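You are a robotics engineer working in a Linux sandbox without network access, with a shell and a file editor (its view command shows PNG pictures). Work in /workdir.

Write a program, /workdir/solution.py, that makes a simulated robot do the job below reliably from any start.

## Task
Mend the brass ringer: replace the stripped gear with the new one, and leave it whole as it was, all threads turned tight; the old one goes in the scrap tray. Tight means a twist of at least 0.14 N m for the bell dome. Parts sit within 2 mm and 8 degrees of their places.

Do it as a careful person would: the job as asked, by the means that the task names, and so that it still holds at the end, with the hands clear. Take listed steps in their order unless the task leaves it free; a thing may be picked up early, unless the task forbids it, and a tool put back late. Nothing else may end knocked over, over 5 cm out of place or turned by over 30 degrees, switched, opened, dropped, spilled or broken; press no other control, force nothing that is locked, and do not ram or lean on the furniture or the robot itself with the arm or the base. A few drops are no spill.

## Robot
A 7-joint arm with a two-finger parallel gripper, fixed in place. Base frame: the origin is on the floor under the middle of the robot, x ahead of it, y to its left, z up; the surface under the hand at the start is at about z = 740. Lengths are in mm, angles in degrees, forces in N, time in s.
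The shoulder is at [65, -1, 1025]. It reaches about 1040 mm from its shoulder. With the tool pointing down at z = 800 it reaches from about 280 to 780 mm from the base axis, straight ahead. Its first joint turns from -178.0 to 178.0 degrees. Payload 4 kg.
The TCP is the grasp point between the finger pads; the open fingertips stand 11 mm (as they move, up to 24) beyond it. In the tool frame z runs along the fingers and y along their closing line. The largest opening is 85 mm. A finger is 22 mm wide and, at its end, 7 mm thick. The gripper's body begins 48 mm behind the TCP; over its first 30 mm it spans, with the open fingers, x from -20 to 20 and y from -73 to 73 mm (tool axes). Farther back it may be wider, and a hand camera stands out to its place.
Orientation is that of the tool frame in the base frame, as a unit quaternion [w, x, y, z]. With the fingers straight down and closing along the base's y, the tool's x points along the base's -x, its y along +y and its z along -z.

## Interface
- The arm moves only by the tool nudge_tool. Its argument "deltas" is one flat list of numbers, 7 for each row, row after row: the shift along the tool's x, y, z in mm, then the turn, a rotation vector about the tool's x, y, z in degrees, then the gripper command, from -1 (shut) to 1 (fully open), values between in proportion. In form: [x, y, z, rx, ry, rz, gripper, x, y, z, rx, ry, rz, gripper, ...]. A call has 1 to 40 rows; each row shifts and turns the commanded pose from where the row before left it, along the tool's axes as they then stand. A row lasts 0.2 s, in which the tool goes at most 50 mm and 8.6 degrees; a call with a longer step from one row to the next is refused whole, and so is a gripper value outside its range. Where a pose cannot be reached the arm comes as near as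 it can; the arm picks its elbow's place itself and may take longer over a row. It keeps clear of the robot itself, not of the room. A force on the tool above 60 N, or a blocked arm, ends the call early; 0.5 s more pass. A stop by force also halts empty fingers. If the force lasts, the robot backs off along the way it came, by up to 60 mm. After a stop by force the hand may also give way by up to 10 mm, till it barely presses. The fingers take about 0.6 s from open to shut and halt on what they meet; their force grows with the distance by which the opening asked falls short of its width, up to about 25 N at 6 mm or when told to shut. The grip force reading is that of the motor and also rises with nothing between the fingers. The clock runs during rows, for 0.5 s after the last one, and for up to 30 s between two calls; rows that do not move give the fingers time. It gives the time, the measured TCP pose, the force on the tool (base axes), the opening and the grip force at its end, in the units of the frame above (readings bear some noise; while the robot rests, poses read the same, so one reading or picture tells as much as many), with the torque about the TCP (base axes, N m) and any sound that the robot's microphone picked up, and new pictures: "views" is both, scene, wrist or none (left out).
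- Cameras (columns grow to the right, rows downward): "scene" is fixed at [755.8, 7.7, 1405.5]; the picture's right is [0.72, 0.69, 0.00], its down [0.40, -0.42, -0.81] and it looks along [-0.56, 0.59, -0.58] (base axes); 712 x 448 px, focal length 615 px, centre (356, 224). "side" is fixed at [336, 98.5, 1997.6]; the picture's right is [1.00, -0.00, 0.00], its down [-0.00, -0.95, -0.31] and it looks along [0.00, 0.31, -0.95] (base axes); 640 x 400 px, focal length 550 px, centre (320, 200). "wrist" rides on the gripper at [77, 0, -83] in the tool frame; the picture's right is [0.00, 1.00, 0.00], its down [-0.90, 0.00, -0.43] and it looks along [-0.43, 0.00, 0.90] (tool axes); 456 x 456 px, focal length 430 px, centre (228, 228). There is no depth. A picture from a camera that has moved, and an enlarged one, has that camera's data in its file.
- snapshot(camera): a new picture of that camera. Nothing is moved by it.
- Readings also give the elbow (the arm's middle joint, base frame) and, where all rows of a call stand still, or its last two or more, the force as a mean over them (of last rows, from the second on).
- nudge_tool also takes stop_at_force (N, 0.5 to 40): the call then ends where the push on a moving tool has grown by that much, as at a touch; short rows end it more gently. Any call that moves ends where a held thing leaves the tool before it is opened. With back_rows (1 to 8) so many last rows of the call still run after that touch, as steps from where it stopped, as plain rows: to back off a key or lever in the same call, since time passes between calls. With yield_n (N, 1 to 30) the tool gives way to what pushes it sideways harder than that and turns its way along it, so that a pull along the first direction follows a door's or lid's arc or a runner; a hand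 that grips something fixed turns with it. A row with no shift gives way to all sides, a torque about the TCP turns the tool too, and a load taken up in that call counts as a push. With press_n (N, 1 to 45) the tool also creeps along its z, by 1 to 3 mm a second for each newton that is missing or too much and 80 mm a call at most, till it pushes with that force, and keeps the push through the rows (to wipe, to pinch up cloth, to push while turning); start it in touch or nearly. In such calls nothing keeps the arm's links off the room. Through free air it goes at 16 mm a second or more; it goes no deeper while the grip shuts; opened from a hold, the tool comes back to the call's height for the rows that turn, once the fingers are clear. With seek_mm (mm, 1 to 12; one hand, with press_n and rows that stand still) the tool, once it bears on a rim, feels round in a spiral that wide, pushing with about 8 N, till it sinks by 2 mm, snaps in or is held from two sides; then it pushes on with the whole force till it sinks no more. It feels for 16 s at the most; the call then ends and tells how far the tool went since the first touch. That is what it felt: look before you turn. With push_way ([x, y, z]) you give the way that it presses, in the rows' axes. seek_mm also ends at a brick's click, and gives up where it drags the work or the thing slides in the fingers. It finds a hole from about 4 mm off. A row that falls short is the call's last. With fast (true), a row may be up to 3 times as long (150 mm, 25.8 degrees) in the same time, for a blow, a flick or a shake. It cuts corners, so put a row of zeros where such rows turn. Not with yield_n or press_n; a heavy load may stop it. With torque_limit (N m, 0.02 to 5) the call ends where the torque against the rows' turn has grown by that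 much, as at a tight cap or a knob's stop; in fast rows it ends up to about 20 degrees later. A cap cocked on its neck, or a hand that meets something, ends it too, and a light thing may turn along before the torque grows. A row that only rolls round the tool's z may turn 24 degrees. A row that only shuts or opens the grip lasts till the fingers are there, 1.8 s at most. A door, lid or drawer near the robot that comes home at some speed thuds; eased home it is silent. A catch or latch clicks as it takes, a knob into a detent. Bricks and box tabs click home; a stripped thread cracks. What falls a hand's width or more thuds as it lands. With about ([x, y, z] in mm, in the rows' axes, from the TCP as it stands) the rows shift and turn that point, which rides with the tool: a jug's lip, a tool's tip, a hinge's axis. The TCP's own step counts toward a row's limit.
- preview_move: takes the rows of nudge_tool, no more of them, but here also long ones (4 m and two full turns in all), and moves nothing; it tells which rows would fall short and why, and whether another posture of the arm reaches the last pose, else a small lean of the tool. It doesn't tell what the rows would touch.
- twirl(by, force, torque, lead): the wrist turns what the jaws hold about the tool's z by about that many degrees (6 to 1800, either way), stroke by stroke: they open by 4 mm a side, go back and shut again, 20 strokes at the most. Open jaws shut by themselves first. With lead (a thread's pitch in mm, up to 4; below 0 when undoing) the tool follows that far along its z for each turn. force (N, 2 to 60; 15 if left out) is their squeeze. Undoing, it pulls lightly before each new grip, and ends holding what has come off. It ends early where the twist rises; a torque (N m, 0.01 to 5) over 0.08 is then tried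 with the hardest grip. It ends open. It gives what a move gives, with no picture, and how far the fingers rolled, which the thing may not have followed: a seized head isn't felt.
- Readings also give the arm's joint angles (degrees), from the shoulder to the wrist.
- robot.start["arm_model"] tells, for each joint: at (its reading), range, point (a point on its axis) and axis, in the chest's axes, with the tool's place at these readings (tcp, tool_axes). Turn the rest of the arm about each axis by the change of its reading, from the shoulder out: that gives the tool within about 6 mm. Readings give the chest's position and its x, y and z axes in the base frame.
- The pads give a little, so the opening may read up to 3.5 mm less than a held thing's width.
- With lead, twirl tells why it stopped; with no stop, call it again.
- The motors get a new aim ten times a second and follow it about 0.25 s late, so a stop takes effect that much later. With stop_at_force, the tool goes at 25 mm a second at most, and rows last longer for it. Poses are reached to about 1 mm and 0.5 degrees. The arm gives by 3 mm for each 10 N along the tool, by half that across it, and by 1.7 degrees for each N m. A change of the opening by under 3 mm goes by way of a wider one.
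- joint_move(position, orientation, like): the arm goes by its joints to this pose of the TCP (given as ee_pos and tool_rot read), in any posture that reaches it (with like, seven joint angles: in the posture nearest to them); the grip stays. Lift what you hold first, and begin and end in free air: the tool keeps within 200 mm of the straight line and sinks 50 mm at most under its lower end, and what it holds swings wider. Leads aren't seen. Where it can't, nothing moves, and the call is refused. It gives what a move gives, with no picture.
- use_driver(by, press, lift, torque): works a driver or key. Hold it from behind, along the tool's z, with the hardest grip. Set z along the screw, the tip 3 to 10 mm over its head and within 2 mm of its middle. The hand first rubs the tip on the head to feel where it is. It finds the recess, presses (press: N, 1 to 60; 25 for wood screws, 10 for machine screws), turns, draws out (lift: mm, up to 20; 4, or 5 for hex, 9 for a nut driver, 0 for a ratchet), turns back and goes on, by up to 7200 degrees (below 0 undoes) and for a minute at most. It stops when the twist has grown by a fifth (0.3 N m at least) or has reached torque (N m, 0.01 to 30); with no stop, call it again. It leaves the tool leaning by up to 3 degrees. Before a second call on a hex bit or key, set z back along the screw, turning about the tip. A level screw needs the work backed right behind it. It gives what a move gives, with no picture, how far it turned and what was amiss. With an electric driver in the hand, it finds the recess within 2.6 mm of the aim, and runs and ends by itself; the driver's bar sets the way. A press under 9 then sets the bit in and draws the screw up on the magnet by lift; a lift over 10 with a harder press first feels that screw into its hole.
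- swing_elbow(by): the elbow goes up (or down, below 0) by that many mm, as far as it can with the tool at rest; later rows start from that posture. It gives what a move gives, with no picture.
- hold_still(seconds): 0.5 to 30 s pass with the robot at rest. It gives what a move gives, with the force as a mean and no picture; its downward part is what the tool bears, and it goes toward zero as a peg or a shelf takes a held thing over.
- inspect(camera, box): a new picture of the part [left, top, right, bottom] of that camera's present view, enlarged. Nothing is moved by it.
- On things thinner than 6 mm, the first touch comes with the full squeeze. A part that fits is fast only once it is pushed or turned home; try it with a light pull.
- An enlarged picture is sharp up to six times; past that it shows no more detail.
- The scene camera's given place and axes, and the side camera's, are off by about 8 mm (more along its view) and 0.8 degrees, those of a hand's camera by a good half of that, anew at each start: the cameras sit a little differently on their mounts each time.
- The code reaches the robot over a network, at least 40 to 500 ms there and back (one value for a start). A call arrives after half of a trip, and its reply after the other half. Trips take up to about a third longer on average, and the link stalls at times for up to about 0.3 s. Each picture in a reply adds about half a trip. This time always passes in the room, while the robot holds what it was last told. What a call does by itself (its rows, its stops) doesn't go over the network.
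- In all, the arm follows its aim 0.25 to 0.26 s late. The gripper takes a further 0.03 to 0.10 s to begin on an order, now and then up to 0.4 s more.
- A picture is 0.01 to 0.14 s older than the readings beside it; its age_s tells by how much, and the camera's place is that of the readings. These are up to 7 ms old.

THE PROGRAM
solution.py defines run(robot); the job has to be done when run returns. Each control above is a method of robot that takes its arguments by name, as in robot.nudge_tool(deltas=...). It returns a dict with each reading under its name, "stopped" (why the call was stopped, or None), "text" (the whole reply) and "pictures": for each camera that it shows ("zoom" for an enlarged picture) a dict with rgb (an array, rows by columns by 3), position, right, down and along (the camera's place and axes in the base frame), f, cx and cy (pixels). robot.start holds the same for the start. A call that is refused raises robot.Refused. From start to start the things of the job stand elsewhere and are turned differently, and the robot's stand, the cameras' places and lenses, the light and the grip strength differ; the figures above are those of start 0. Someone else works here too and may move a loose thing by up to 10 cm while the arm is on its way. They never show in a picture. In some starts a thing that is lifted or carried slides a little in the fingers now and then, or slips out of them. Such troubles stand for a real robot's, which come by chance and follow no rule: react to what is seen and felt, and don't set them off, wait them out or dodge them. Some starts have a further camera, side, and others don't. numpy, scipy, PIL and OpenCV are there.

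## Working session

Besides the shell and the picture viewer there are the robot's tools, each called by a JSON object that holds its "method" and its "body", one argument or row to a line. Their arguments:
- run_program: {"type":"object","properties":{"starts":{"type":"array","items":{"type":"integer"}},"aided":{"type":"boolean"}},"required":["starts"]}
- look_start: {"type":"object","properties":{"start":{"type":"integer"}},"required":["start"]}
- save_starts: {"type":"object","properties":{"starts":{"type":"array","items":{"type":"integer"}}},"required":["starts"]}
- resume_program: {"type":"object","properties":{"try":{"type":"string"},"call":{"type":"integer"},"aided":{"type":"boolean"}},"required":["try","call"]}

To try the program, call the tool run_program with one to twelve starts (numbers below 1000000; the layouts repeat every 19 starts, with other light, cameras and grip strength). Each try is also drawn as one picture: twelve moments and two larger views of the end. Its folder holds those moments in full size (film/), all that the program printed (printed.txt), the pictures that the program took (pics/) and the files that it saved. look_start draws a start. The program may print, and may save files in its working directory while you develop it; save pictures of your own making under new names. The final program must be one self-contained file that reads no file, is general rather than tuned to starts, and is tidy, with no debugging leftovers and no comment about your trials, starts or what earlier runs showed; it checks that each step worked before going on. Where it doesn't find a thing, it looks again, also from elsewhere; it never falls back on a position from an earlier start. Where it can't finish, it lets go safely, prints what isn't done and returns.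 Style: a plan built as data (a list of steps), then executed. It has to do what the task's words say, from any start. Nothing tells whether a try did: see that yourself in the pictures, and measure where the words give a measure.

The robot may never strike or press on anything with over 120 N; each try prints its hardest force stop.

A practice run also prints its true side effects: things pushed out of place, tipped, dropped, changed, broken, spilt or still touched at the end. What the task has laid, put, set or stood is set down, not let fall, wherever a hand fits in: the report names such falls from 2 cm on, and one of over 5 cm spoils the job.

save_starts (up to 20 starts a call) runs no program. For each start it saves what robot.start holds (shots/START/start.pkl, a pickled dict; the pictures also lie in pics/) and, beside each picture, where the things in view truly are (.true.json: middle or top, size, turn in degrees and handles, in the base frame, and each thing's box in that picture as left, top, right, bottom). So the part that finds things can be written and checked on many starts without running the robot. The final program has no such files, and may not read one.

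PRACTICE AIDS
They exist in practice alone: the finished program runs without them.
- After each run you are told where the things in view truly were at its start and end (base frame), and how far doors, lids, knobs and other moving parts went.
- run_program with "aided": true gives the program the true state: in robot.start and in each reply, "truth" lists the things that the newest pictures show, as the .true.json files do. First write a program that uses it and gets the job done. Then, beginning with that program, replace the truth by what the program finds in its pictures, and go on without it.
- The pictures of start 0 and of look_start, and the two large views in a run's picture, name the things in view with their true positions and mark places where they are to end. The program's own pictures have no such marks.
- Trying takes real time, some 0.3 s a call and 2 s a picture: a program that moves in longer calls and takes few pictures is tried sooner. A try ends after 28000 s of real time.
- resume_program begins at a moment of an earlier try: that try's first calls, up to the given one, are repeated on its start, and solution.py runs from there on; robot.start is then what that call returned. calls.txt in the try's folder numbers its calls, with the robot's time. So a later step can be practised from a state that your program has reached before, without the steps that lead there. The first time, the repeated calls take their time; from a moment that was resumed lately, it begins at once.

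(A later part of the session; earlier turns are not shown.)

```bash
cd /workdir && sed -n 1,520p sol.py
```

```text
"""Mend the brass ringer: change its stripped gear and screw the dome tight again.

Things are found by colour and then measured by fitting their edges in pictures of the wrist camera.
Lengths are in mm, angles in degrees. PLAN, at the end, lists the steps of the job.
"""
import itertools
from dataclasses import dataclass
from functools import partial
from typing import Callable

import cv2
import numpy as np
from scipy.ndimage import maximum_filter1d, percentile_filter
from scipy.optimize import least_squares
from scipy.spatial.transform import Rotation

UP = np.array([0.0, 0.0, 1.0])
FLAT = np.array([1.0, 1.0, 0.0])
LEVEL = np.eye(3)

ROUGH_TABLE_Z = 740.0
TRAVEL = 145.0          # height of the TCP over the table that clears the ringer with a part in hand
LOOKOUT = 260.0         # height from which the ringer is surveyed
OVERVIEW = 320.0        # height that also clears the leaflet, from which the table is searched
LAST_LOOK = 28.0        # how far short of a grasp the hand stops to look once more
OPENING = 12.0          # by how much the fingers open beyond a part's width
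ROLL_RANGE = 150.0      # how far the hand may point away from the arm's own direction
MAST = 95.0             # azimuth beyond which the arm comes near the mast on its stand
DOME_TOP = 97.0         # over the table, when it is tight
THREAD_PITCH = 0.8
THREAD_DEPTH = 3.2
TIGHT = 0.2             # N m, with a margin over the 0.14 asked for
TRIES = 8               # for each step
PATIENCE = 26           # how many close looks in the whole job may be in vain
SEEN = 0.45             # the least match of a model with a picture that counts as seeing the thing
GLIMPSED = 0.37         # the same for a tilted gear or striker, which hides much of itself


class Setback(Exception):
    """A step went wrong in a way that another try may mend."""


class Stuck(Exception):
    """The job cannot go on."""


# ---------------------------------------------------------------- geometry

def wrap(angle, period=360):
    return (angle + period / 2) % period - period / 2


def length(v):
    return np.linalg.norm(v, axis=-1)


def unit(v):
    return v / np.maximum(length(v), 1e-9)[..., None]


def heading_of(v):
    return float(np.degrees(np.arctan2(v[1], v[0])))


def toward(heading):
    angle = np.radians(heading)
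    return np.stack([np.cos(angle), np.sin(angle), np.zeros_like(angle)], -1)


def turn(vector):
    """The rotation matrix for a rotation vector, or a stack of them."""
    return Rotation.from_rotvec(np.array(vector, float), degrees=True).as_matrix()


def turn_vector(matrix):
    return Rotation.from_matrix(matrix).as_rotvec(degrees=True)


def swing(a, b):
    """The shortest rotation vector that takes direction a to direction b."""
    normal = np.cross(a, b)
    pivot = unit(normal) if length(normal) > 1e-6 else LEVEL[0]     # straight up to straight down goes about x
    return pivot * np.degrees(np.arctan2(length(normal), a @ b))


def hand_down(heading, pitch=0.0):
    """The tool pointing down, with its camera's side toward heading."""
    return turn(UP * heading) @ np.diag([1.0, -1.0, -1.0]) @ turn([0, pitch, 0])


def lattice(*axes):
    return np.stack(np.meshgrid(*axes), -1).reshape(-1, len(axes)).astype(float)


def level_grid(centre, half, step):
    x, y = np.meshgrid(*[np.arange(-half, half + step / 2, step)] * 2)
    return centre + np.dstack([x, y, 0 * x])


def around(points, centre, radius):
    """The points that lie within a radius of the plumb line through a centre."""
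    return points[length((points - centre) * FLAT) < radius]


def cheapest(choices, further_cost):
    """Of (choice, cost) pairs, the choice that is cheapest with a further cost, which is never below zero."""
    best, least = None, np.inf
    for choice, cost in sorted(choices, key=lambda pair: pair[1]):
        if cost < least:
            best, least = min((best, least), (choice, cost + further_cost(choice)), key=lambda pair: pair[1])
    if best is None:
        raise Setback("there is no way for the hand to get there")
    return best


@dataclass
class Pose:
    pos: np.ndarray
    rot: np.ndarray
    match: float = 0.0      # for a measured pose: how well the pictures bear it out, 0 to 1

    def place(self, points):
        return self.pos + points @ self.rot.T

    def local(self, points):
        return (points - self.pos) @ self.rot

    def __mul__(self, other):
        return Pose(self.place(other.pos), self.rot @ other.rot)

    def back(self, distance):
        """The same pose, drawn back along its own z."""
        return Pose(self.pos - distance * self.axis, self.rot)

    def raised(self, distance):
        return Pose(self.pos + distance * UP, self.rot)

    def inverse(self):
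        return Pose(-self.pos @ self.rot, self.rot.T)

    @property
    def axis(self):
        return self.rot[:, 2]

    @property
    def tilt(self):
        return float(length(swing(UP, self.axis)))

    @property
    def yaw(self):
        return heading_of(turn(swing(self.axis, UP)) @ self.rot[:, 0])


CAMERA = Pose(np.array([77.0, 0.0, -83.4]), turn([0, -25.5, 0]) @ turn(90 * UP))      # in the tool's frame


# ---------------------------------------------------------------- shapes
# An edge model is an array of (point, tangent) pairs. It is made for an eye in the thing's own
# frame, either fine or without the details that would mislead a rough fit.

def circle(radius, z, count, x=0.0, y=0.0):
    angles = (np.arange(count) + 0.5) * 360 / count
    return np.stack([radius * toward(angles) + [x, y, z], toward(angles + 90)], 1)


def polygon(corners, per_side):
    sides = np.roll(corners, -1, 0) - corners
    return np.concatenate([np.stack([corners + (k + 0.5) / per_side * sides, unit(sides)], 1)
                           for k in range(per_side)])


def rectangle(x0, x1, y0, y1, z, per_side):
    return polygon(np.array([[x0, y0, z], [x1, y0, z], [x1, y1, z], [x0, y1, z]], float), per_side)


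def cog(count, root, tip, root_angle, tip_angle):
    tooth = (root, -root_angle), (tip, -tip_angle), (tip, tip_angle), (root, root_angle)
    return polygon(np.array([radius * toward(360 / count * k + a) for k in range(count) for radius, a in tooth]), 1)


def flanks(radius, heights, eye, x=0.0):
    """The two outlines of an upright rod."""
    side = radius * toward(heading_of(eye - [x, 0, 0]) + 90)
    return np.array([[sign * side + [x, 0, z], UP] for sign in (1, -1) for z in heights])


def stack_edges(eye, tiers, outlines, top_marks, bottom_marks, ridges=()):
    """What shows of discs (radius, top, bottom) on one axis: their outlines, and marks on their ends and sides."""
    slant = unit(eye)[2]
    edges = top_marks if slant > 0.2 else bottom_marks if slant < -0.2 else []
    for (radius, top, bottom), outline in zip(tiers, outlines):
        edges = edges + [outline + [z * UP, 0 * UP] for z, facing in ((top, slant), (bottom, -slant)) if facing > -0.7]
    if abs(slant) < 0.7:
        edges += [flanks(radius, np.linspace(bottom + 0.5, top - 0.5, 8), eye) for radius, top, bottom in tiers]
        edges += ridges
    edges = np.concatenate(edges)
    edges = edges[abs(edges[:, 1] @ unit(eye)) < 0.75]
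    rays = edges[:, None, 0] + np.arange(0.5, 40)[:, None] * unit(eye - edges[:, None, 0])
    inside = [(length(rays * FLAT) < radius - 1) & (rays[..., 2] < top) & (rays[..., 2] > bottom)
              for radius, top, bottom in tiers]
    return edges[~np.any(inside, (0, 2))]


DOME_SKIN = np.concatenate([circle(28, -23, 180)[:, 0]] + [
    circle(28 * np.cos(a), 13.5 * (np.sin(a) - 1), 180)[:, 0] for a in np.linspace(0, 1.5, 16)])
DOME_TIERS = (12, 0, -4), (20, -4, -10), (28, -10, -23)
STRIKER_TIERS = (18.8, -1, -6.9), (7, -6.9, -14.2)
GEAR_TIERS = (9, 0, -7), (5.2, -7, -12)
COGS = cog(24, 8.15, 9.47, 4.6, 1.55), cog(12, 4.35, 5.9, 10, 3) @ turn(7.5 * UP)
RIDGES = [np.array([[corner + z * UP, UP] for corner in tips for z in heights])
          for tips, heights in ((COGS[0][1::4, 0], (-1, -2.7, -4.3, -6)), (COGS[1][1::4, 0], (-8, -9.5, -11)))]
BOLTS = [(x, y) for x in (-36, 36) for y in (-29, 29)]
KNOB = (19.4, -41.8)
PIN_X = 15.5


def dome_edges(eye, fine):
    sight = unit(DOME_SKIN.mean(0) - eye)
    across = unit(np.cross(sight, [0.3, 0.9, 0.1]))
    outward = toward(np.arange(0.0, 360, 4)) @ np.array([across, np.cross(sight, across), sight])
    rays = (DOME_SKIN - eye) / ((DOME_SKIN - eye) @ sight)[:, None]
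    outline = np.stack([DOME_SKIN[np.argmax(outward @ rays.T, 1)], np.cross(sight, outward)], 1)
    rim = [circle(25.7, -23, 48)] if sight[2] > 0.2 else []
    boss = [circle(5.7, -10, 24), circle(3.1, -10, 16)] if sight[2] > 0.55 else []
    return np.concatenate([outline] + rim + boss)


def striker_edges(eye, fine):
    washers = [circle(radius, 0, count, x) for x in (-11.5, 11.5) for radius, count in ((6.95, 36), (2.45, 16))]
    return stack_edges(eye, STRIKER_TIERS, [circle(18.8, 0, 48), circle(6.9, 0, 24)], washers, [circle(3, -14, 16)])


def gear_edges(eye, fine):
    outlines = COGS if fine else (circle(8.9, 0, 40), circle(5.1, 0, 24))
    return stack_edges(eye, GEAR_TIERS, outlines, [circle(2.15, 0, 24)], [circle(2.15, -12, 24)], RIDGES)


def tray_edges(eye, fine):
    rim = rectangle(-49.6, 49.6, -39.3, 39.3, 0, 24)
    return rim[length(rim[:, 0]) < 58]


def stand_edges(eye, fine):
    """The ringer below its cup. Its origin is on the table under the post, and x points to the gear's pin."""
    bolts = [circle(4.3, 10.9, 10, *bolt) for bolt in BOLTS]
    return np.concatenate(bolts + [rectangle(-45, 45, -37.7, 37.7, 4, 24), rectangle(-40, -26, -13, 13, 56.5, 5),
                                   circle(8, 68.6, 36, *KNOB)])


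def cup_edges(eye, fine):
    """The ringer's empty cup with its post and pin, from a point of the post level with the rim."""
    return np.concatenate([circle(26.8, 0, 60), circle(25.05, 0, 60), circle(4.4, 0, 24), circle(1.5, 21.85, 12),
                           circle(0.97, 6.9, 12, PIN_X), flanks(1.7, np.linspace(-3, 5, 10), eye, PIN_X)])


def block(x0, x1, y0, y1, z0, z1):
    """Points that fill a box."""
    return lattice(*(np.linspace(a, b, int((b - a) / 4) + 2) for a, b in ((x0, x1), (y0, y1), (z0, z1))))


def drum(radius, z0, z1, x=0.0, y=0.0):
    """Points that fill an upright cylinder."""
    return np.concatenate([circle(r, z, int(2 * r) + 1, x, y)[:, 0] for r in np.arange(radius, 0, -5.0)
                           for z in np.linspace(z0, z1, int((z1 - z0) / 6) + 2)])


CUP_Z = 70.8
CUP_FLOOR = 66.0
RINGER_SOLID = np.concatenate(
    [block(-45, 45, -38, 38, 6, 6), block(-42, -26, -13, 13, 6, 57), block(-26, 46, -11, 11, 34, 56),
     drum(27, 58, CUP_FLOOR), circle(26.5, CUP_Z, 48)[:, 0], drum(2.5, CUP_FLOOR, 93),
     drum(1.7, CUP_FLOOR, 78, PIN_X), drum(8, 65, 69, *KNOB), drum(4, 66, 69, *np.multiply(KNOB, 0.7))]
    + [drum(4.6, 8, 11, *bolt) for bolt in BOLTS])


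@dataclass(frozen=True, eq=False)
class Thing:
    """A loose thing. Its origin is the middle of its top."""
    name: str
    edges: Callable
    solid: np.ndarray   # points that fill it
    radius: float
    height: float
    round: bool         # whether it looks about the same however it is turned about its axis
    cues: list          # weights of log red, green and blue in which it stands out from one ground or another
    tint: tuple         # range of its redness over blueness, against the table's
    width: float = 0.0  # between the pads
    squeeze: float = 0.0    # by how much less the fingers are told to open
    waist: float = 0.0  # depth under the top at which the pads bear
    bite: float = 0.0   # depth under the top to which the fingertips go
    seat: tuple = ()    # where its origin is when it has been put on the ringer
    lift: float = 0.0   # how far over its seat it comes free of the pin or post
    tipping: float = 0.0    # the tilt beyond which it falls on its back when it is let go

    @property
    def grain(self):
        """The size of the details that a rough fit goes by."""
        return max(0.6, self.radius / 30)

    def spins(self, pose, most, step):
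        """The turns about its axis that a rough fit has to try."""
        return turn((np.zeros(1) if self.round else np.arange(-most, most + 1, step))[:, None] * pose.axis)

    def middle(self, pose):
        return pose.place(-self.height / 2 * UP)

    def lowest(self, pose):
        return pose.place(self.solid)[:, 2].min()

    def resting(self, rot, floor):
        """Its pose when it lies turned like this with its middle over a point of the floor."""
        pose = Pose(np.zeros(3), rot)
        return Pose(floor - self.middle(pose) * FLAT - self.lowest(pose) * UP, rot)


def filled(tiers):
    return np.concatenate([drum(radius, bottom, top) for radius, top, bottom in tiers])


TRAY_FLOOR = 4.0
TRAY_SOLID = np.concatenate([rectangle(-x, x, -y, y, z, 20)[:, 0] for x, y in ((45.5, 35.5), (49.5, 39.5))
                             for z in (0, -8, -16, -24)])
DOME = Thing("dome", dome_edges, filled(DOME_TIERS), 28, 23, True, [(0.3, 0.7, -1)], (0.2, 3),
             55.5, 8, 17.5, 20.5, (0, 0, DOME_TOP + THREAD_DEPTH), 3, 68)
STRIKER = Thing("striker", striker_edges, filled(STRIKER_TIERS), 19, 14, False, [(-1, 0, 0.3)], (-1, 0.1),
                38, 4, 4, 9.3, (0, 0, 85), 22, 86)
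OLD_GEAR = Thing("stripped gear", gear_edges, filled(GEAR_TIERS), 9, 12, True,
                 [(0.5, 0, -1), (0.8, 0.8, -1), (-1.5, 1.5, 0)], (0.08, 3),
                 16.6, 3.4, 3.5, 5.6, (PIN_X, 0, 78), 12, 105)
NEW_GEAR = Thing("new gear", gear_edges, filled(GEAR_TIERS), 9, 12, True, [(-1, 0, 1.6), (-1.3, 0, 1.3)], (-1, 0.08),
                 16.6, 3.4, 3.5, 6.8, (PIN_X, 0, 78), 12, 105)
TRAY = Thing("scrap tray", tray_edges, TRAY_SOLID, 50, 28, False, [(1, -1, 0)], (0.1, 3))


def fingertip(gap):
    """How far the fingertips stand beyond the TCP at an opening."""
    return np.sqrt(57.15 ** 2 - (gap / 2 - 5) ** 2) - 32.6


def pad_edges(eye, fine):
    """The inner edges of the fingertips, wide open."""
    return np.array([[[x, y, fingertip(85.2)], [1, 0, 0]] for y in (-42.15, 42.15) for x in np.linspace(-8, 8, 12)])


def hand_boxes(width):
    """The room that the hand needs to come in and close on a part, as boxes (x0, x1, y0, y1, front z)."""
    tip, half = fingertip(width), (width + OPENING) / 2
    fingers = [(-11, 11, *sorted((side * width / 2, side * (half + thick))), front)
               for side in (1, -1) for thick, front in ((7.5, tip), (17, tip - 6))]
    return np.array(fingers + [(-20, 20, -half - 32, half + 32, tip - 34), (-20, 20, -66, 66, -48),
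                               (-44, 44, -44, 44, -72), (55, 100, -20, 20, -58), (-55, 100, -60, 60, -140),
                               (-90, 100, -90, 90, -230)])


def front_corners(boxes):
    return np.array([(x, y, box[4]) for box in boxes for x in box[:2] for y in box[2:4]])


def clearances(boxes, points):
    """The distance from each box to the nearest of the points, below zero for a point inside."""
    x, y, z = points.T[:, None, :]
    x0, x1, y0, y1, front = boxes.T[:, :, None]
    outside = np.stack([np.maximum(x0 - x, x - x1), np.maximum(y0 - y, y - y1), z - front], -1)
    return (length(np.maximum(outside, 0)) + np.minimum(outside.max(-1), 0)).min(1, initial=99)


# ---------------------------------------------------------------- vision

FINE = 0.6      # a fit that looks no farther than this for edges uses the fine model
LOOSE = (5, 5, 5, 10, 10, 10)       # the spread of a fit that may go any way


def blur(image, sigma):
    return cv2.GaussianBlur(image, (0, 0), max(sigma, 0.6))


def read_pixels(image, pixels):
    return cv2.remap(image, pixels.astype(np.float32), None, cv2.INTER_LINEAR, borderMode=cv2.BORDER_REPLICATE)


class View:
    """A picture together with the place of its camera, corrected by how that sits on its mount."""

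    def __init__(self, picture, mount=np.zeros(6)):
        self.tone = picture["rgb"].astype(np.float32) + 20
        self.size = np.array(self.tone.shape[1::-1])
        self.f = picture["f"]
        self.centre = np.array([picture["cx"], picture["cy"]]) - 0.5
        axes = np.column_stack([picture["right"], picture["down"], picture["along"]])
        self.given = Pose(np.array(picture["position"], float), Rotation.from_matrix(axes).as_matrix())
        self.remount(mount)
        self.edge_fields = {}

    def remount(self, mount):
        self.eye = self.given * Pose(mount[:3], turn(mount[3:6]))

    def project(self, points):
        seen = self.eye.local(points)
        return self.centre + self.f * seen[..., :2] / np.maximum(seen[..., 2:], 1e-3)

    def on_level(self, pixels, z):
        flat = (pixels - self.centre) / self.f
        rays = np.concatenate([flat, np.ones_like(flat[..., :1])], -1) @ self.eye.rot.T
        return self.eye.pos + rays * (z - self.eye.pos[2]) / rays[..., 2:]

    def scale(self, point):
        """Pixels to a millimetre at a point."""
        return self.f / max(self.eye.local(point)[2], 1.0)

    def shows(self, points, margin=2):
        pixels = self.project(points)
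        return np.all((pixels > margin) & (pixels < self.size - margin), -1)

    def colours(self, points):
        """Log red, green and blue at a grid of points."""
        return np.log(read_pixels(self.tone, self.project(points)))

    def edge_field(self, sigma):
        """At each pixel, the way that the blurred picture's edges run, as a vector of twice that angle."""
        if sigma not in self.edge_fields:
            soft = np.log(blur(self.tone, sigma))
            gx, gy = (cv2.Sobel(soft, -1, *order, scale=sigma / 8) for order in ((1, 0), (0, 1)))
            xx, yy, xy = ((a * b).mean(-1) for a, b in ((gx, gx), (gy, gy), (gx, gy)))
            self.edge_fields[sigma] = np.dstack([xx - yy, 2 * xy]) / (xx + yy + 0.015 ** 2)[..., None]
        return self.edge_fields[sigma]


def edge_pixels(view, edges, pos, rot):
    """The pixels of a model's edges and their normals in the picture, for one pose or a stack of them."""
    points = pos[..., None, :] + edges[:, 0] @ np.swapaxes(rot, -1, -2)
    pixels = view.project(points)
    along = unit(view.project(points + 0.1 * edges[:, 1] @ np.swapaxes(rot, -1, -2)) - pixels)
    return pixels, along[..., ::-1] * [1, -1]


def edge_match(view, edges, pos, rot, grain):
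    """For a stack of poses: how well the picture's edges run along the model's, from 0 (by chance) to 1."""
    ways, matches = view.edge_field(round(max(grain * view.scale(pos.mean(0)), 0.9), 1)), []
    for k in range(0, len(pos), 2000):
        pixels, normals = edge_pixels(view, edges, pos[k:k + 2000], rot[k:k + 2000])
        nx, ny = normals[..., 0], normals[..., 1]
        due = np.stack([nx * nx - ny * ny, 2 * nx * ny], -1)
        due -= due.mean(1, keepdims=True)       # so that a band of straight lines matches nothing
        matches.append((read_pixels(ways, pixels) * due).sum((1, 2)) / np.square(due).sum((1, 2)))
    return np.concatenate(matches)


def nearest_edges(view, edges, pose, reach):
    """For each edge of a model: its normal, the clearest edge within reach along that, and its weight."""
    pixels, normals = edge_pixels(view, edges, pose.pos, pose.rot)
    span = max(reach * view.scale(pose.pos), 2.0)
    steps = np.linspace(-span, span, 25)
    soft = blur(view.tone, span / 6)
    line = pixels[:, None] + steps[:, None] * normals[:, None]
    outer, inner = (read_pixels(soft, line + side * max(span / 6, 0.8) * normals[:, None]) for side in (1, -1))
    change = length(outer - inner) / outer.mean((1, 2))[:, None]
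    before, here, after = change[:, :-2], change[:, 1:-1], change[:, 2:]
    peaks = np.sqrt(here) * ((here >= before) & (here > after)) * np.exp(-(steps[1:-1] / span) ** 2)
    best = np.arange(len(pixels)), peaks.argmax(1)
    found = (peaks[best] > 0) & view.shows(pose.place(edges[:, 0]), span)
    between = found * (before - after)[best] / np.minimum(2 * (before - 2 * here + after)[best], -1e-6)
    shift = steps[1:-1][best[1]] + between * (steps[1] - steps[0])
    return normals, pixels + shift[:, None] * normals, found * np.minimum(here[best] / 0.12, 1)


def refine(model, views, guess, spread, reaches, frame=LEVEL):
    """Pull a pose onto the edges in the views. spread tells how freely it may shift and turn along frame's axes."""
    def moved(change):
        return guess.pos + change[..., :3] @ frame.T, turn(change[..., 3:] @ frame.T) @ guess.rot

    change, stiffness = np.zeros(6), 1 / np.square(spread)
    for reach in reaches:
        pose, found = Pose(*moved(change)), []
        for view in views:
            edges = model(pose.local(view.eye.pos), reach <= FINE)
            normals, targets, weights = nearest_edges(view, edges, pose, reach)
            pixels, _ = edge_pixels(view, edges, *moved(change + 0.01 * np.eye(7, 6, -1)))
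            misses = ((targets - pixels) * normals).sum(-1) / view.scale(pose.pos)
            found.append((100 * (misses[0] - misses[1:]).T, misses[0], weights))
        slope, miss, weight = map(np.concatenate, zip(*found))
        step = np.zeros(6)
        for _ in range(5):
            trust = weight / (1 + ((miss - slope @ step) / (0.3 * reach)) ** 2) ** 2 / reach ** 2
            step = np.linalg.solve(slope.T * trust @ slope + np.diag(stiffness),
                                   slope.T @ (trust * miss) - stiffness * change)
        change = change + step
    pose = Pose(*moved(change))
    pose.match = min(edge_match(view, model(pose.local(view.eye.pos), True), pose.pos[None], pose.rot[None],
                                reaches[-1] / 2)[0] for view in views)
    return pose


def likeliest(model, views, guess, shifts, turns, grain, count=1):
    """Of the guess under all these shifts and turns, the few distinct poses that match the views best."""
    pairs = lattice(np.arange(len(shifts)), np.arange(len(turns))).astype(int)
    pos, rot = (guess.pos + shifts)[pairs[:, 0]], (turns @ guess.rot)[pairs[:, 1]]
    score = np.mean([edge_match(view, model(guess.local(view.eye.pos), grain < FINE / 2), pos, rot, grain)
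                     for view in views], 0)
    poses = []
    for _ in range(count):
        best = score.argmax()
        poses.append(Pose(pos[best], rot[best], score[best]))
        score[(length(pos - pos[best]) < 3 * grain) & (length(rot - rot[best]).max(-1) < 0.3)] = -9
    return poses


def polish(thing, views, pose, spread, frame=LEVEL):
    """Refine a rough pose, and find a gear's teeth on the way."""
    pose = refine(thing.edges, views, pose, spread, np.array([2.5, 1.6, 1.2]) * thing.grain, frame)
    if thing.edges is gear_edges:
        nudges = lattice([-0.4, 0, 0.4], [-0.4, 0, 0.4], [0]) @ pose.rot.T
        pose, = likeliest(thing.edges, views, pose, nudges, turn(np.arange(-15, 15, 1.5)[:, None] * pose.axis), 0.2)
    return refine(thing.edges, views, pose, spread, np.array([0.8, 0.7, 0.5, 0.4]) * thing.grain, frame)


def fit(thing, views, guess, within, spread, leans=np.zeros((1, 3)), spin=90, frame=LEVEL):
    """The pose of a thing near a guess. It is sought within these shifts, leans and spins along frame's axes."""
    steps = np.array([1.7, 1.7, 3.4]) * thing.grain
    shifts = lattice(*(step * np.arange(-(most // step), most // step + 1) for most, step in zip(within, steps)))
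    turns = (turn(leans @ frame.T)[:, None] @ thing.spins(guess, spin, 6)).reshape(-1, 3, 3)
```

{"method": "run_program", "body": {
  "starts": [4000,4001,4002,4003,4004,4005,4006,4007,4008,4009,4010,4011]
}}

```text
start 4000: the program ran to its end; ended at 527 s after 198 calls; force stops 0; side effects: none; picture: runs/058_start4000/film.png
truly, at the start (base frame, mm): new gear middle [320.0, 378.0, 746.0], turned -22.0 degrees; bell dome middle [230.0, 468.0, 826.0], turned 0.0 degrees; scrap tray top [435.0, 433.0, 744.0], turned 0.0 degrees; leaflet middle [230.0, 644.0, 873.0], turned 0.0 degrees; scrap tray middle [435.0, 433.0, 754.0], turned 0.0 degrees
truly, at the end (base frame, mm): new gear middle [246.0, 468.0, 812.0], turned -23.0 degrees; bell dome middle [230.0, 468.0, 826.0], turned 38.0 degrees; stripped gear middle [436.0, 431.0, 750.0], turned -75.0 degrees; scrap tray top [435.0, 433.0, 744.0], turned 0.0 degrees; leaflet middle [230.0, 644.0, 873.0], turned 0.0 degrees; scrap tray middle [435.0, 433.0, 754.0], turned 0.0 degrees; swarf magnet middle [595.0, 403.0, 751.0], turned 0.0 degrees
The ringer is mended.

start 4001: the program ran to its end; ended at 548 s after 208 calls; force stops 0; side effects: none; picture: runs/058_start4001/film.png
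truly, at the start (base frame, mm): new gear middle [386.0, 495.0, 746.0], turned 116.0 degrees; bell dome middle [380.0, 568.0, 826.0], turned 0.0 degrees; scrap tray top [562.0, 560.0, 744.0], turned 123.0 degrees
truly, at the end (base frame, mm): new gear middle [396.0, 568.0, 812.0], turned -154.0 degrees; bell dome middle [380.0, 568.0, 826.0], turned 2.0 degrees; stripped gear middle [563.0, 553.0, 750.0], turned 15.0 degrees; scrap tray top [562.0, 560.0, 744.0], turned 123.0 degrees; leaflet middle [398.0, 744.0, 873.0], turned 1.0 degrees; scrap tray middle [562.0, 560.0, 754.0], turned 123.0 degrees; swarf magnet middle [745.0, 503.0, 751.0], turned 0.0 degrees
The ringer is mended.

start 4002: the program ran to its end; ended at 480 s after 183 calls; force stops 0; side effects: none; picture: runs/058_start4002/film.png
truly, at the start (base frame, mm): new gear middle [310.0, 332.0, 746.0], turned -142.0 degrees; bell dome middle [330.0, 418.0, 826.0], turned 0.0 degrees; scrap tray top [535.0, 383.0, 744.0], turned 0.0 degrees; leaflet middle [344.0, 572.0, 873.0], turned -1.0 degrees
truly, at the end (base frame, mm): new gear middle [346.0, 418.0, 812.0], turned -172.0 degrees; bell dome middle [330.0, 418.0, 826.0], turned 69.0 degrees; stripped gear middle [537.0, 382.0, 750.0], turned -75.0 degrees; scrap tray top [535.0, 383.0, 744.0], turned 0.0 degrees; leaflet middle [344.0, 572.0, 873.0], turned -1.0 degrees; scrap tray middle [535.0, 383.0, 754.0], turned 0.0 degrees; swarf magnet middle [695.0, 353.0, 751.0], turned 0.0 degrees
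The ringer is mended.

start 4003: the program ran to its end; ended at 497 s after 183 calls; force stops 0; side effects: none; picture: runs/058_start4003/film.png
truly, at the start (base frame, mm): new gear middle [322.0, 369.0, 746.0], turned -74.0 degrees; bell dome middle [280.0, 468.0, 826.0], turned 0.0 degrees; scrap tray top [418.0, 400.0, 744.0], turned 81.0 degrees; leaflet middle [279.0, 626.0, 873.0], turned -3.0 degrees
truly, at the end (base frame, mm): new gear middle [296.0, 468.0, 812.0], turned -44.0 degrees; bell dome middle [280.0, 468.0, 826.0], turned 103.0 degrees; stripped gear middle [416.0, 400.0, 750.0], turned -15.0 degrees; scrap tray top [418.0, 400.0, 744.0], turned 80.0 degrees; leaflet middle [279.0, 626.0, 873.0], turned -3.0 degrees; scrap tray middle [418.0, 400.0, 754.0], turned 80.0 degrees; swarf magnet middle [645.0, 403.0, 751.0], turned 0.0 degrees
The ringer is mended.

start 4004: the program ran to its end; ended at 522 s after 181 calls; force stops 0; side effects: none; picture: runs/058_start4004/film.png
truly, at the start (base frame, mm): new gear middle [362.0, 298.0, 746.0], turned 59.0 degrees; bell dome middle [330.0, 418.0, 826.0], turned 0.0 degrees; scrap tray top [535.0, 383.0, 744.0], turned 0.0 degrees; leaflet middle [306.0, 589.0, 873.0], turned 1.0 degrees
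truly, at the end (base frame, mm): new gear middle [346.0, 418.0, 812.0], turned 63.0 degrees; bell dome middle [330.0, 418.0, 826.0], turned 72.0 degrees; stripped gear middle [533.0, 384.0, 750.0], turned -75.0 degrees; scrap tray top [535.0, 383.0, 744.0], turned 0.0 degrees; leaflet middle [306.0, 589.0, 873.0], turned 1.0 degrees; scrap tray middle [535.0, 383.0, 754.0], turned 0.0 degrees; swarf magnet middle [695.0, 353.0, 751.0], turned 0.0 degrees
The ringer is mended.

start 4005: the program ran to its end; ended at 569 s after 200 calls; force stops 0; side effects: none; picture: runs/058_start4005/film.png
truly, at the start (base frame, mm): new gear middle [423.0, 487.0, 746.0], turned -149.0 degrees; bell dome middle [330.0, 568.0, 826.0], turned 0.0 degrees; scrap tray top [537.0, 570.0, 744.0], turned -171.0 degrees; scrap tray middle [537.0, 570.0, 754.0], turned -171.0 degrees; leaflet middle [333.0, 744.0, 873.0], turned -2.0 degrees
truly, at the end (base frame, mm): new gear middle [345.0, 568.0, 812.0], turned -148.0 degrees; bell dome middle [330.0, 568.0, 826.0], turned -4.0 degrees; stripped gear middle [539.0, 573.0, 750.0], turned -89.0 degrees; scrap tray top [537.0, 570.0, 744.0], turned -171.0 degrees; leaflet middle [333.0, 744.0, 873.0], turned -2.0 degrees; scrap tray middle [537.0, 570.0, 754.0], turned -171.0 degrees; swarf magnet middle [695.0, 503.0, 751.0], turned 0.0 degrees
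put the dome on and screw it tight: the dome is no longer where it was
The ringer is mended.

start 4006: the program ran to its end; ended at 499 s after 184 calls; force stops 0; side effects: none; picture: runs/058_start4006/film.png
truly, at the start (base frame, mm): new gear middle [425.0, 397.0, 746.0], turned 11.0 degrees; bell dome middle [330.0, 468.0, 826.0], turned 0.0 degrees; scrap tray top [535.0, 433.0, 744.0], turned 0.0 degrees
truly, at the end (base frame, mm): new gear middle [346.0, 468.0, 812.0], turned 10.0 degrees; bell dome middle [330.0, 468.0, 826.0], turned 65.0 degrees; stripped gear middle [538.0, 432.0, 750.0], turned -75.0 degrees; scrap tray top [535.0, 433.0, 744.0], turned 0.0 degrees; leaflet middle [271.0, 627.0, 873.0], turned -2.0 degrees; scrap tray middle [535.0, 433.0, 754.0], turned 0.0 degrees; swarf magnet middle [695.0, 403.0, 751.0], turned 0.0 degrees
The ringer is mended.

start 4007: the program ran to its end; ended at 636 s after 218 calls; force stops 0; side effects: none; picture: runs/058_start4007/film.png
truly, at the start (base frame, mm): new gear middle [363.0, -618.0, 746.0], turned 179.0 degrees; bell dome middle [522.0, -423.0, 826.0], turned -135.0 degrees; scrap tray top [382.0, -451.0, 744.0], turned -79.0 degrees
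truly, at the end (base frame, mm): new gear middle [510.0, -434.0, 812.0], turned 179.0 degrees; bell dome middle [522.0, -423.0, 826.0], turned -76.0 degrees; stripped gear middle [383.0, -450.0, 750.0], turned -150.0 degrees; scrap tray top [382.0, -451.0, 744.0], turned -79.0 degrees; leaflet middle [649.0, -538.0, 873.0], turned -138.0 degrees; scrap tray middle [382.0, -451.0, 754.0], turned -79.0 degrees; swarf magnet middle [218.0, -635.0, 751.0], turned -135.0 degrees
The ringer is mended.

start 4008: the program ran to its end; ended at 579 s after 198 calls; force stops 0; side effects: none; picture: runs/058_start4008/film.png
truly, at the start (base frame, mm): new gear middle [168.0, 388.0, 746.0], turned -95.0 degrees; bell dome middle [230.0, 468.0, 826.0], turned 0.0 degrees; scrap tray top [406.0, 461.0, 744.0], turned -115.0 degrees
truly, at the end (base frame, mm): new gear middle [246.0, 468.0, 812.0], turned -95.0 degrees; bell dome middle [230.0, 468.0, 826.0], turned 39.0 degrees; stripped gear middle [404.0, 460.0, 750.0], turned -15.0 degrees; scrap tray top [406.0, 461.0, 744.0], turned -115.0 degrees; leaflet middle [230.0, 644.0, 873.0], turned 0.0 degrees; scrap tray middle [406.0, 461.0, 754.0], turned -115.0 degrees; swarf magnet middle [595.0, 403.0, 751.0], turned 0.0 degrees
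survey the ringer: the hand did not get to [ 246.  432. 1060.] (out of reach)
The ringer is mended.

start 4009: the program ran to its end; ended at 573 s after 206 calls; force stops 0; side effects: none; picture: runs/058_start4009/film.png
truly, at the start (base frame, mm): new gear middle [302.0, 490.0, 746.0], turned 43.0 degrees; bell dome middle [280.0, 568.0, 826.0], turned 0.0 degrees; scrap tray top [485.0, 533.0, 744.0], turned 0.0 degrees
truly, at the end (base frame, mm): new gear middle [296.0, 568.0, 812.0], turned 39.0 degrees; bell dome middle [280.0, 568.0, 826.0], turned 21.0 degrees; stripped gear middle [489.0, 534.0, 750.0], turned -75.0 degrees; scrap tray top [485.0, 533.0, 744.0], turned 0.0 degrees; leaflet middle [293.0, 744.0, 873.0], turned -1.0 degrees; scrap tray middle [485.0, 533.0, 754.0], turned 0.0 degrees; swarf magnet middle [645.0, 503.0, 751.0], turned 0.0 degrees
survey the ringer: the hand did not get to [ 281.  524. 1060.] (out of reach)
fit the new gear: the new gear is no longer where it was
The ringer is mended.

start 4010: the program ran to its end; ended at 563 s after 198 calls; force stops 0; side effects: none; picture: runs/058_start4010/film.png
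truly, at the start (base frame, mm): new gear middle [297.0, 423.0, 747.0], turned 2.0 degrees; bell dome middle [330.0, 468.0, 826.0], turned 0.0 degrees; scrap tray top [475.0, 483.0, 744.0], turned -6.0 degrees; leaflet middle [330.0, 644.0, 873.0], turned 0.0 degrees
truly, at the end (base frame, mm): new gear middle [345.0, 468.0, 812.0], turned 107.0 degrees; bell dome middle [330.0, 468.0, 826.0], turned 61.0 degrees; stripped gear middle [472.0, 482.0, 750.0], turned -75.0 degrees; scrap tray top [475.0, 483.0, 744.0], turned -6.0 degrees; leaflet middle [330.0, 644.0, 873.0], turned 0.0 degrees; scrap tray middle [475.0, 483.0, 754.0], turned -6.0 degrees; swarf magnet middle [695.0, 403.0, 751.0], turned 0.0 degrees
The ringer is mended.

start 4011: the program ran to its end; ended at 701 s after 262 calls; force stops 0; side effects: none; picture: runs/058_start4011/film.png
truly, at the start (base frame, mm): new gear middle [290.0, 506.0, 746.0], turned -176.0 degrees; bell dome middle [280.0, 568.0, 826.0], turned 0.0 degrees; scrap tray top [428.0, 499.0, 744.0], turned 84.0 degrees; scrap tray middle [428.0, 499.0, 754.0], turned 84.0 degrees
truly, at the end (base frame, mm): new gear middle [295.0, 568.0, 812.0], turned -178.0 degrees; bell dome middle [280.0, 568.0, 826.0], turned 127.0 degrees; stripped gear middle [428.0, 499.0, 750.0], turned -15.0 degrees; scrap tray top [428.0, 499.0, 744.0], turned 84.0 degrees; leaflet middle [219.0, 733.0, 873.0], turned 4.0 degrees; scrap tray middle [428.0, 499.0, 754.0], turned 84.0 degrees; swarf magnet middle [645.0, 503.0, 751.0], turned 0.0 degrees
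put the dome on and screw it tight: the dome has shifted in the fingers
put the dome on and screw it tight: the dome has left the fingers
put the dome on and screw it tight: the dome is no longer where it was
The ringer is mended.
```

View /workdir/runs/058_start4011/film.png

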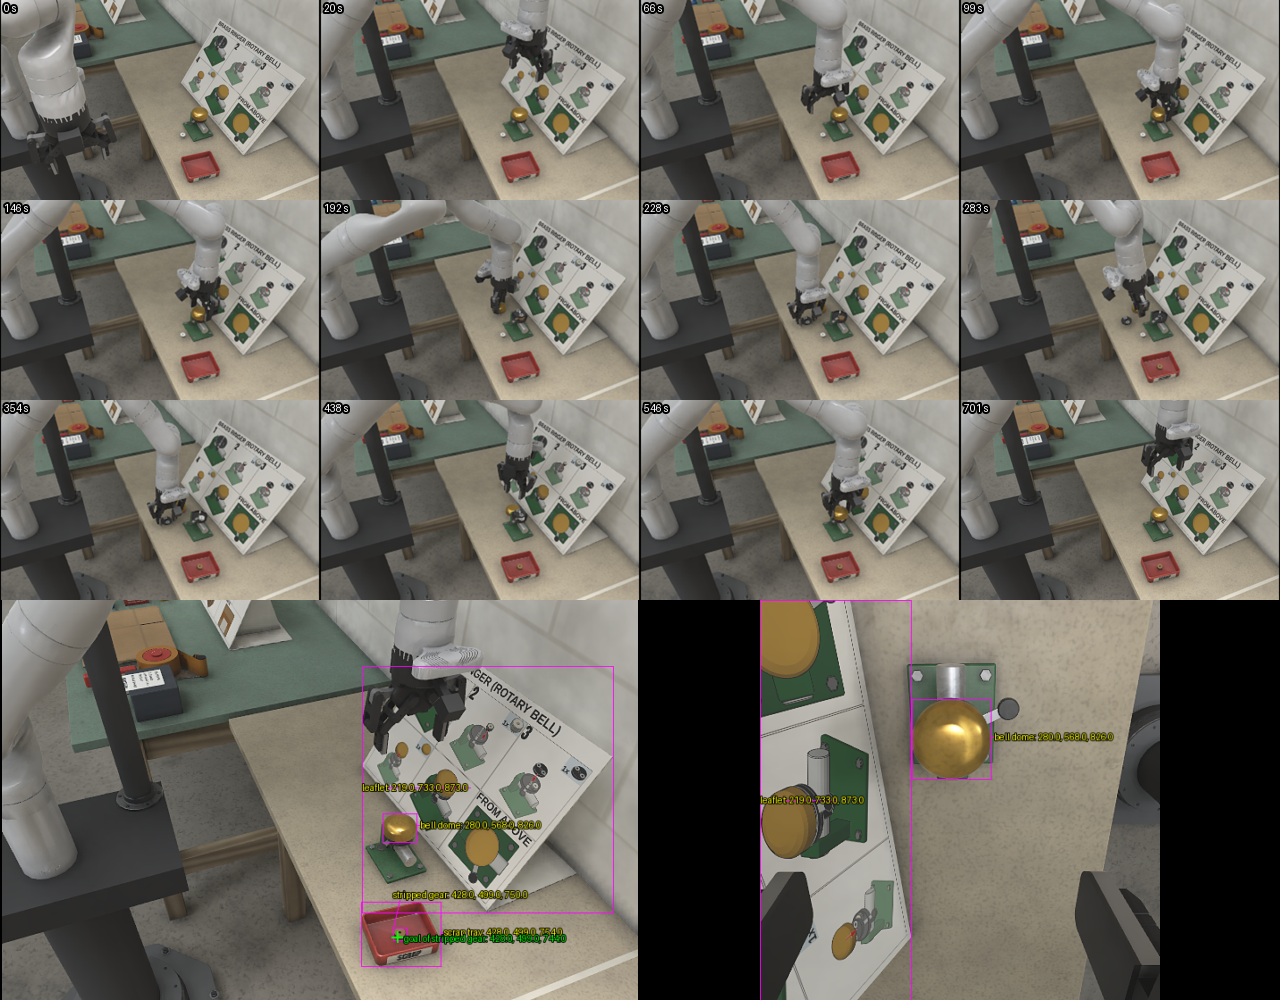

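```bash
cd /workdir && ls runs/058_start4011 && cat runs/058_start4011/printed.txt && tail -75 runs/058_start4011/calls.txt | cut -c1-200
```

```text
calls.txt
film
film.png
pics
printed.txt
solution.py
put the dome on and screw it tight: the dome has shifted in the fingers
put the dome on and screw it tight: the dome has left the fingers
put the dome on and screw it tight: the dome is no longer where it was
The ringer is mended.
188 444.0 s swing_elbow
189 444.2 s inspect
190 462.6 s nudge_tool
191 464.1 s swing_elbow
192 464.4 s inspect
193 467.5 s nudge_tool
194 467.7 s inspect
195 476.7 s nudge_tool
196 481.0 s nudge_tool
197 481.2 s snapshot
198 482.6 s nudge_tool
199 482.8 s snapshot
200 486.0 s nudge_tool
201 486.2 s inspect
202 488.9 s nudge_tool
203 490.1 s nudge_tool
204 491.4 s nudge_tool
205 493.9 s nudge_tool
206 494.1 s inspect
207 497.7 s nudge_tool
208 497.9 s inspect
209 501.1 s nudge_tool
210 501.3 s inspect
211 510.9 s nudge_tool
212 515.2 s nudge_tool
213 515.4 s snapshot
214 516.9 s nudge_tool
215 517.1 s snapshot
216 520.3 s nudge_tool
217 520.5 s inspect
218 523.3 s nudge_tool
219 524.5 s nudge_tool
220 525.8 s nudge_tool
221 528.3 s nudge_tool
222 528.5 s inspect
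223 531.3 s nudge_tool
224 533.1 s nudge_tool
225 537.6 s nudge_tool
226 537.8 s inspect
227 539.4 s nudge_tool
228 539.6 s inspect
229 540.8 s nudge_tool
230 541.0 s inspect
231 542.2 s nudge_tool
232 546.3 s nudge_tool
233 547.5 s hold_still
234 548.8 s nudge_tool
235 551.2 s nudge_tool
236 553.1 s nudge_tool
237 553.3 s inspect
238 555.2 s nudge_tool
239 559.3 s nudge_tool
240 560.2 s nudge_tool
241 562.9 s nudge_tool
242 563.9 s nudge_tool
243 600.5 s twirl
244 602.1 s nudge_tool
245 608.0 s nudge_tool
246 644.3 s twirl
247 646.0 s nudge_tool
248 651.9 s nudge_tool
249 652.8 s nudge_tool
250 653.7 s nudge_tool
251 683.0 s twirl
252 684.6 s nudge_tool
253 685.9 s nudge_tool
254 686.9 s nudge_tool
255 688.7 s nudge_tool
256 690.0 s nudge_tool
257 691.3 s nudge_tool
258 692.6 s nudge_tool
259 697.3 s nudge_tool
260 697.5 s inspect
261 699.7 s nudge_tool
262 701.1 s nudge_tool
```

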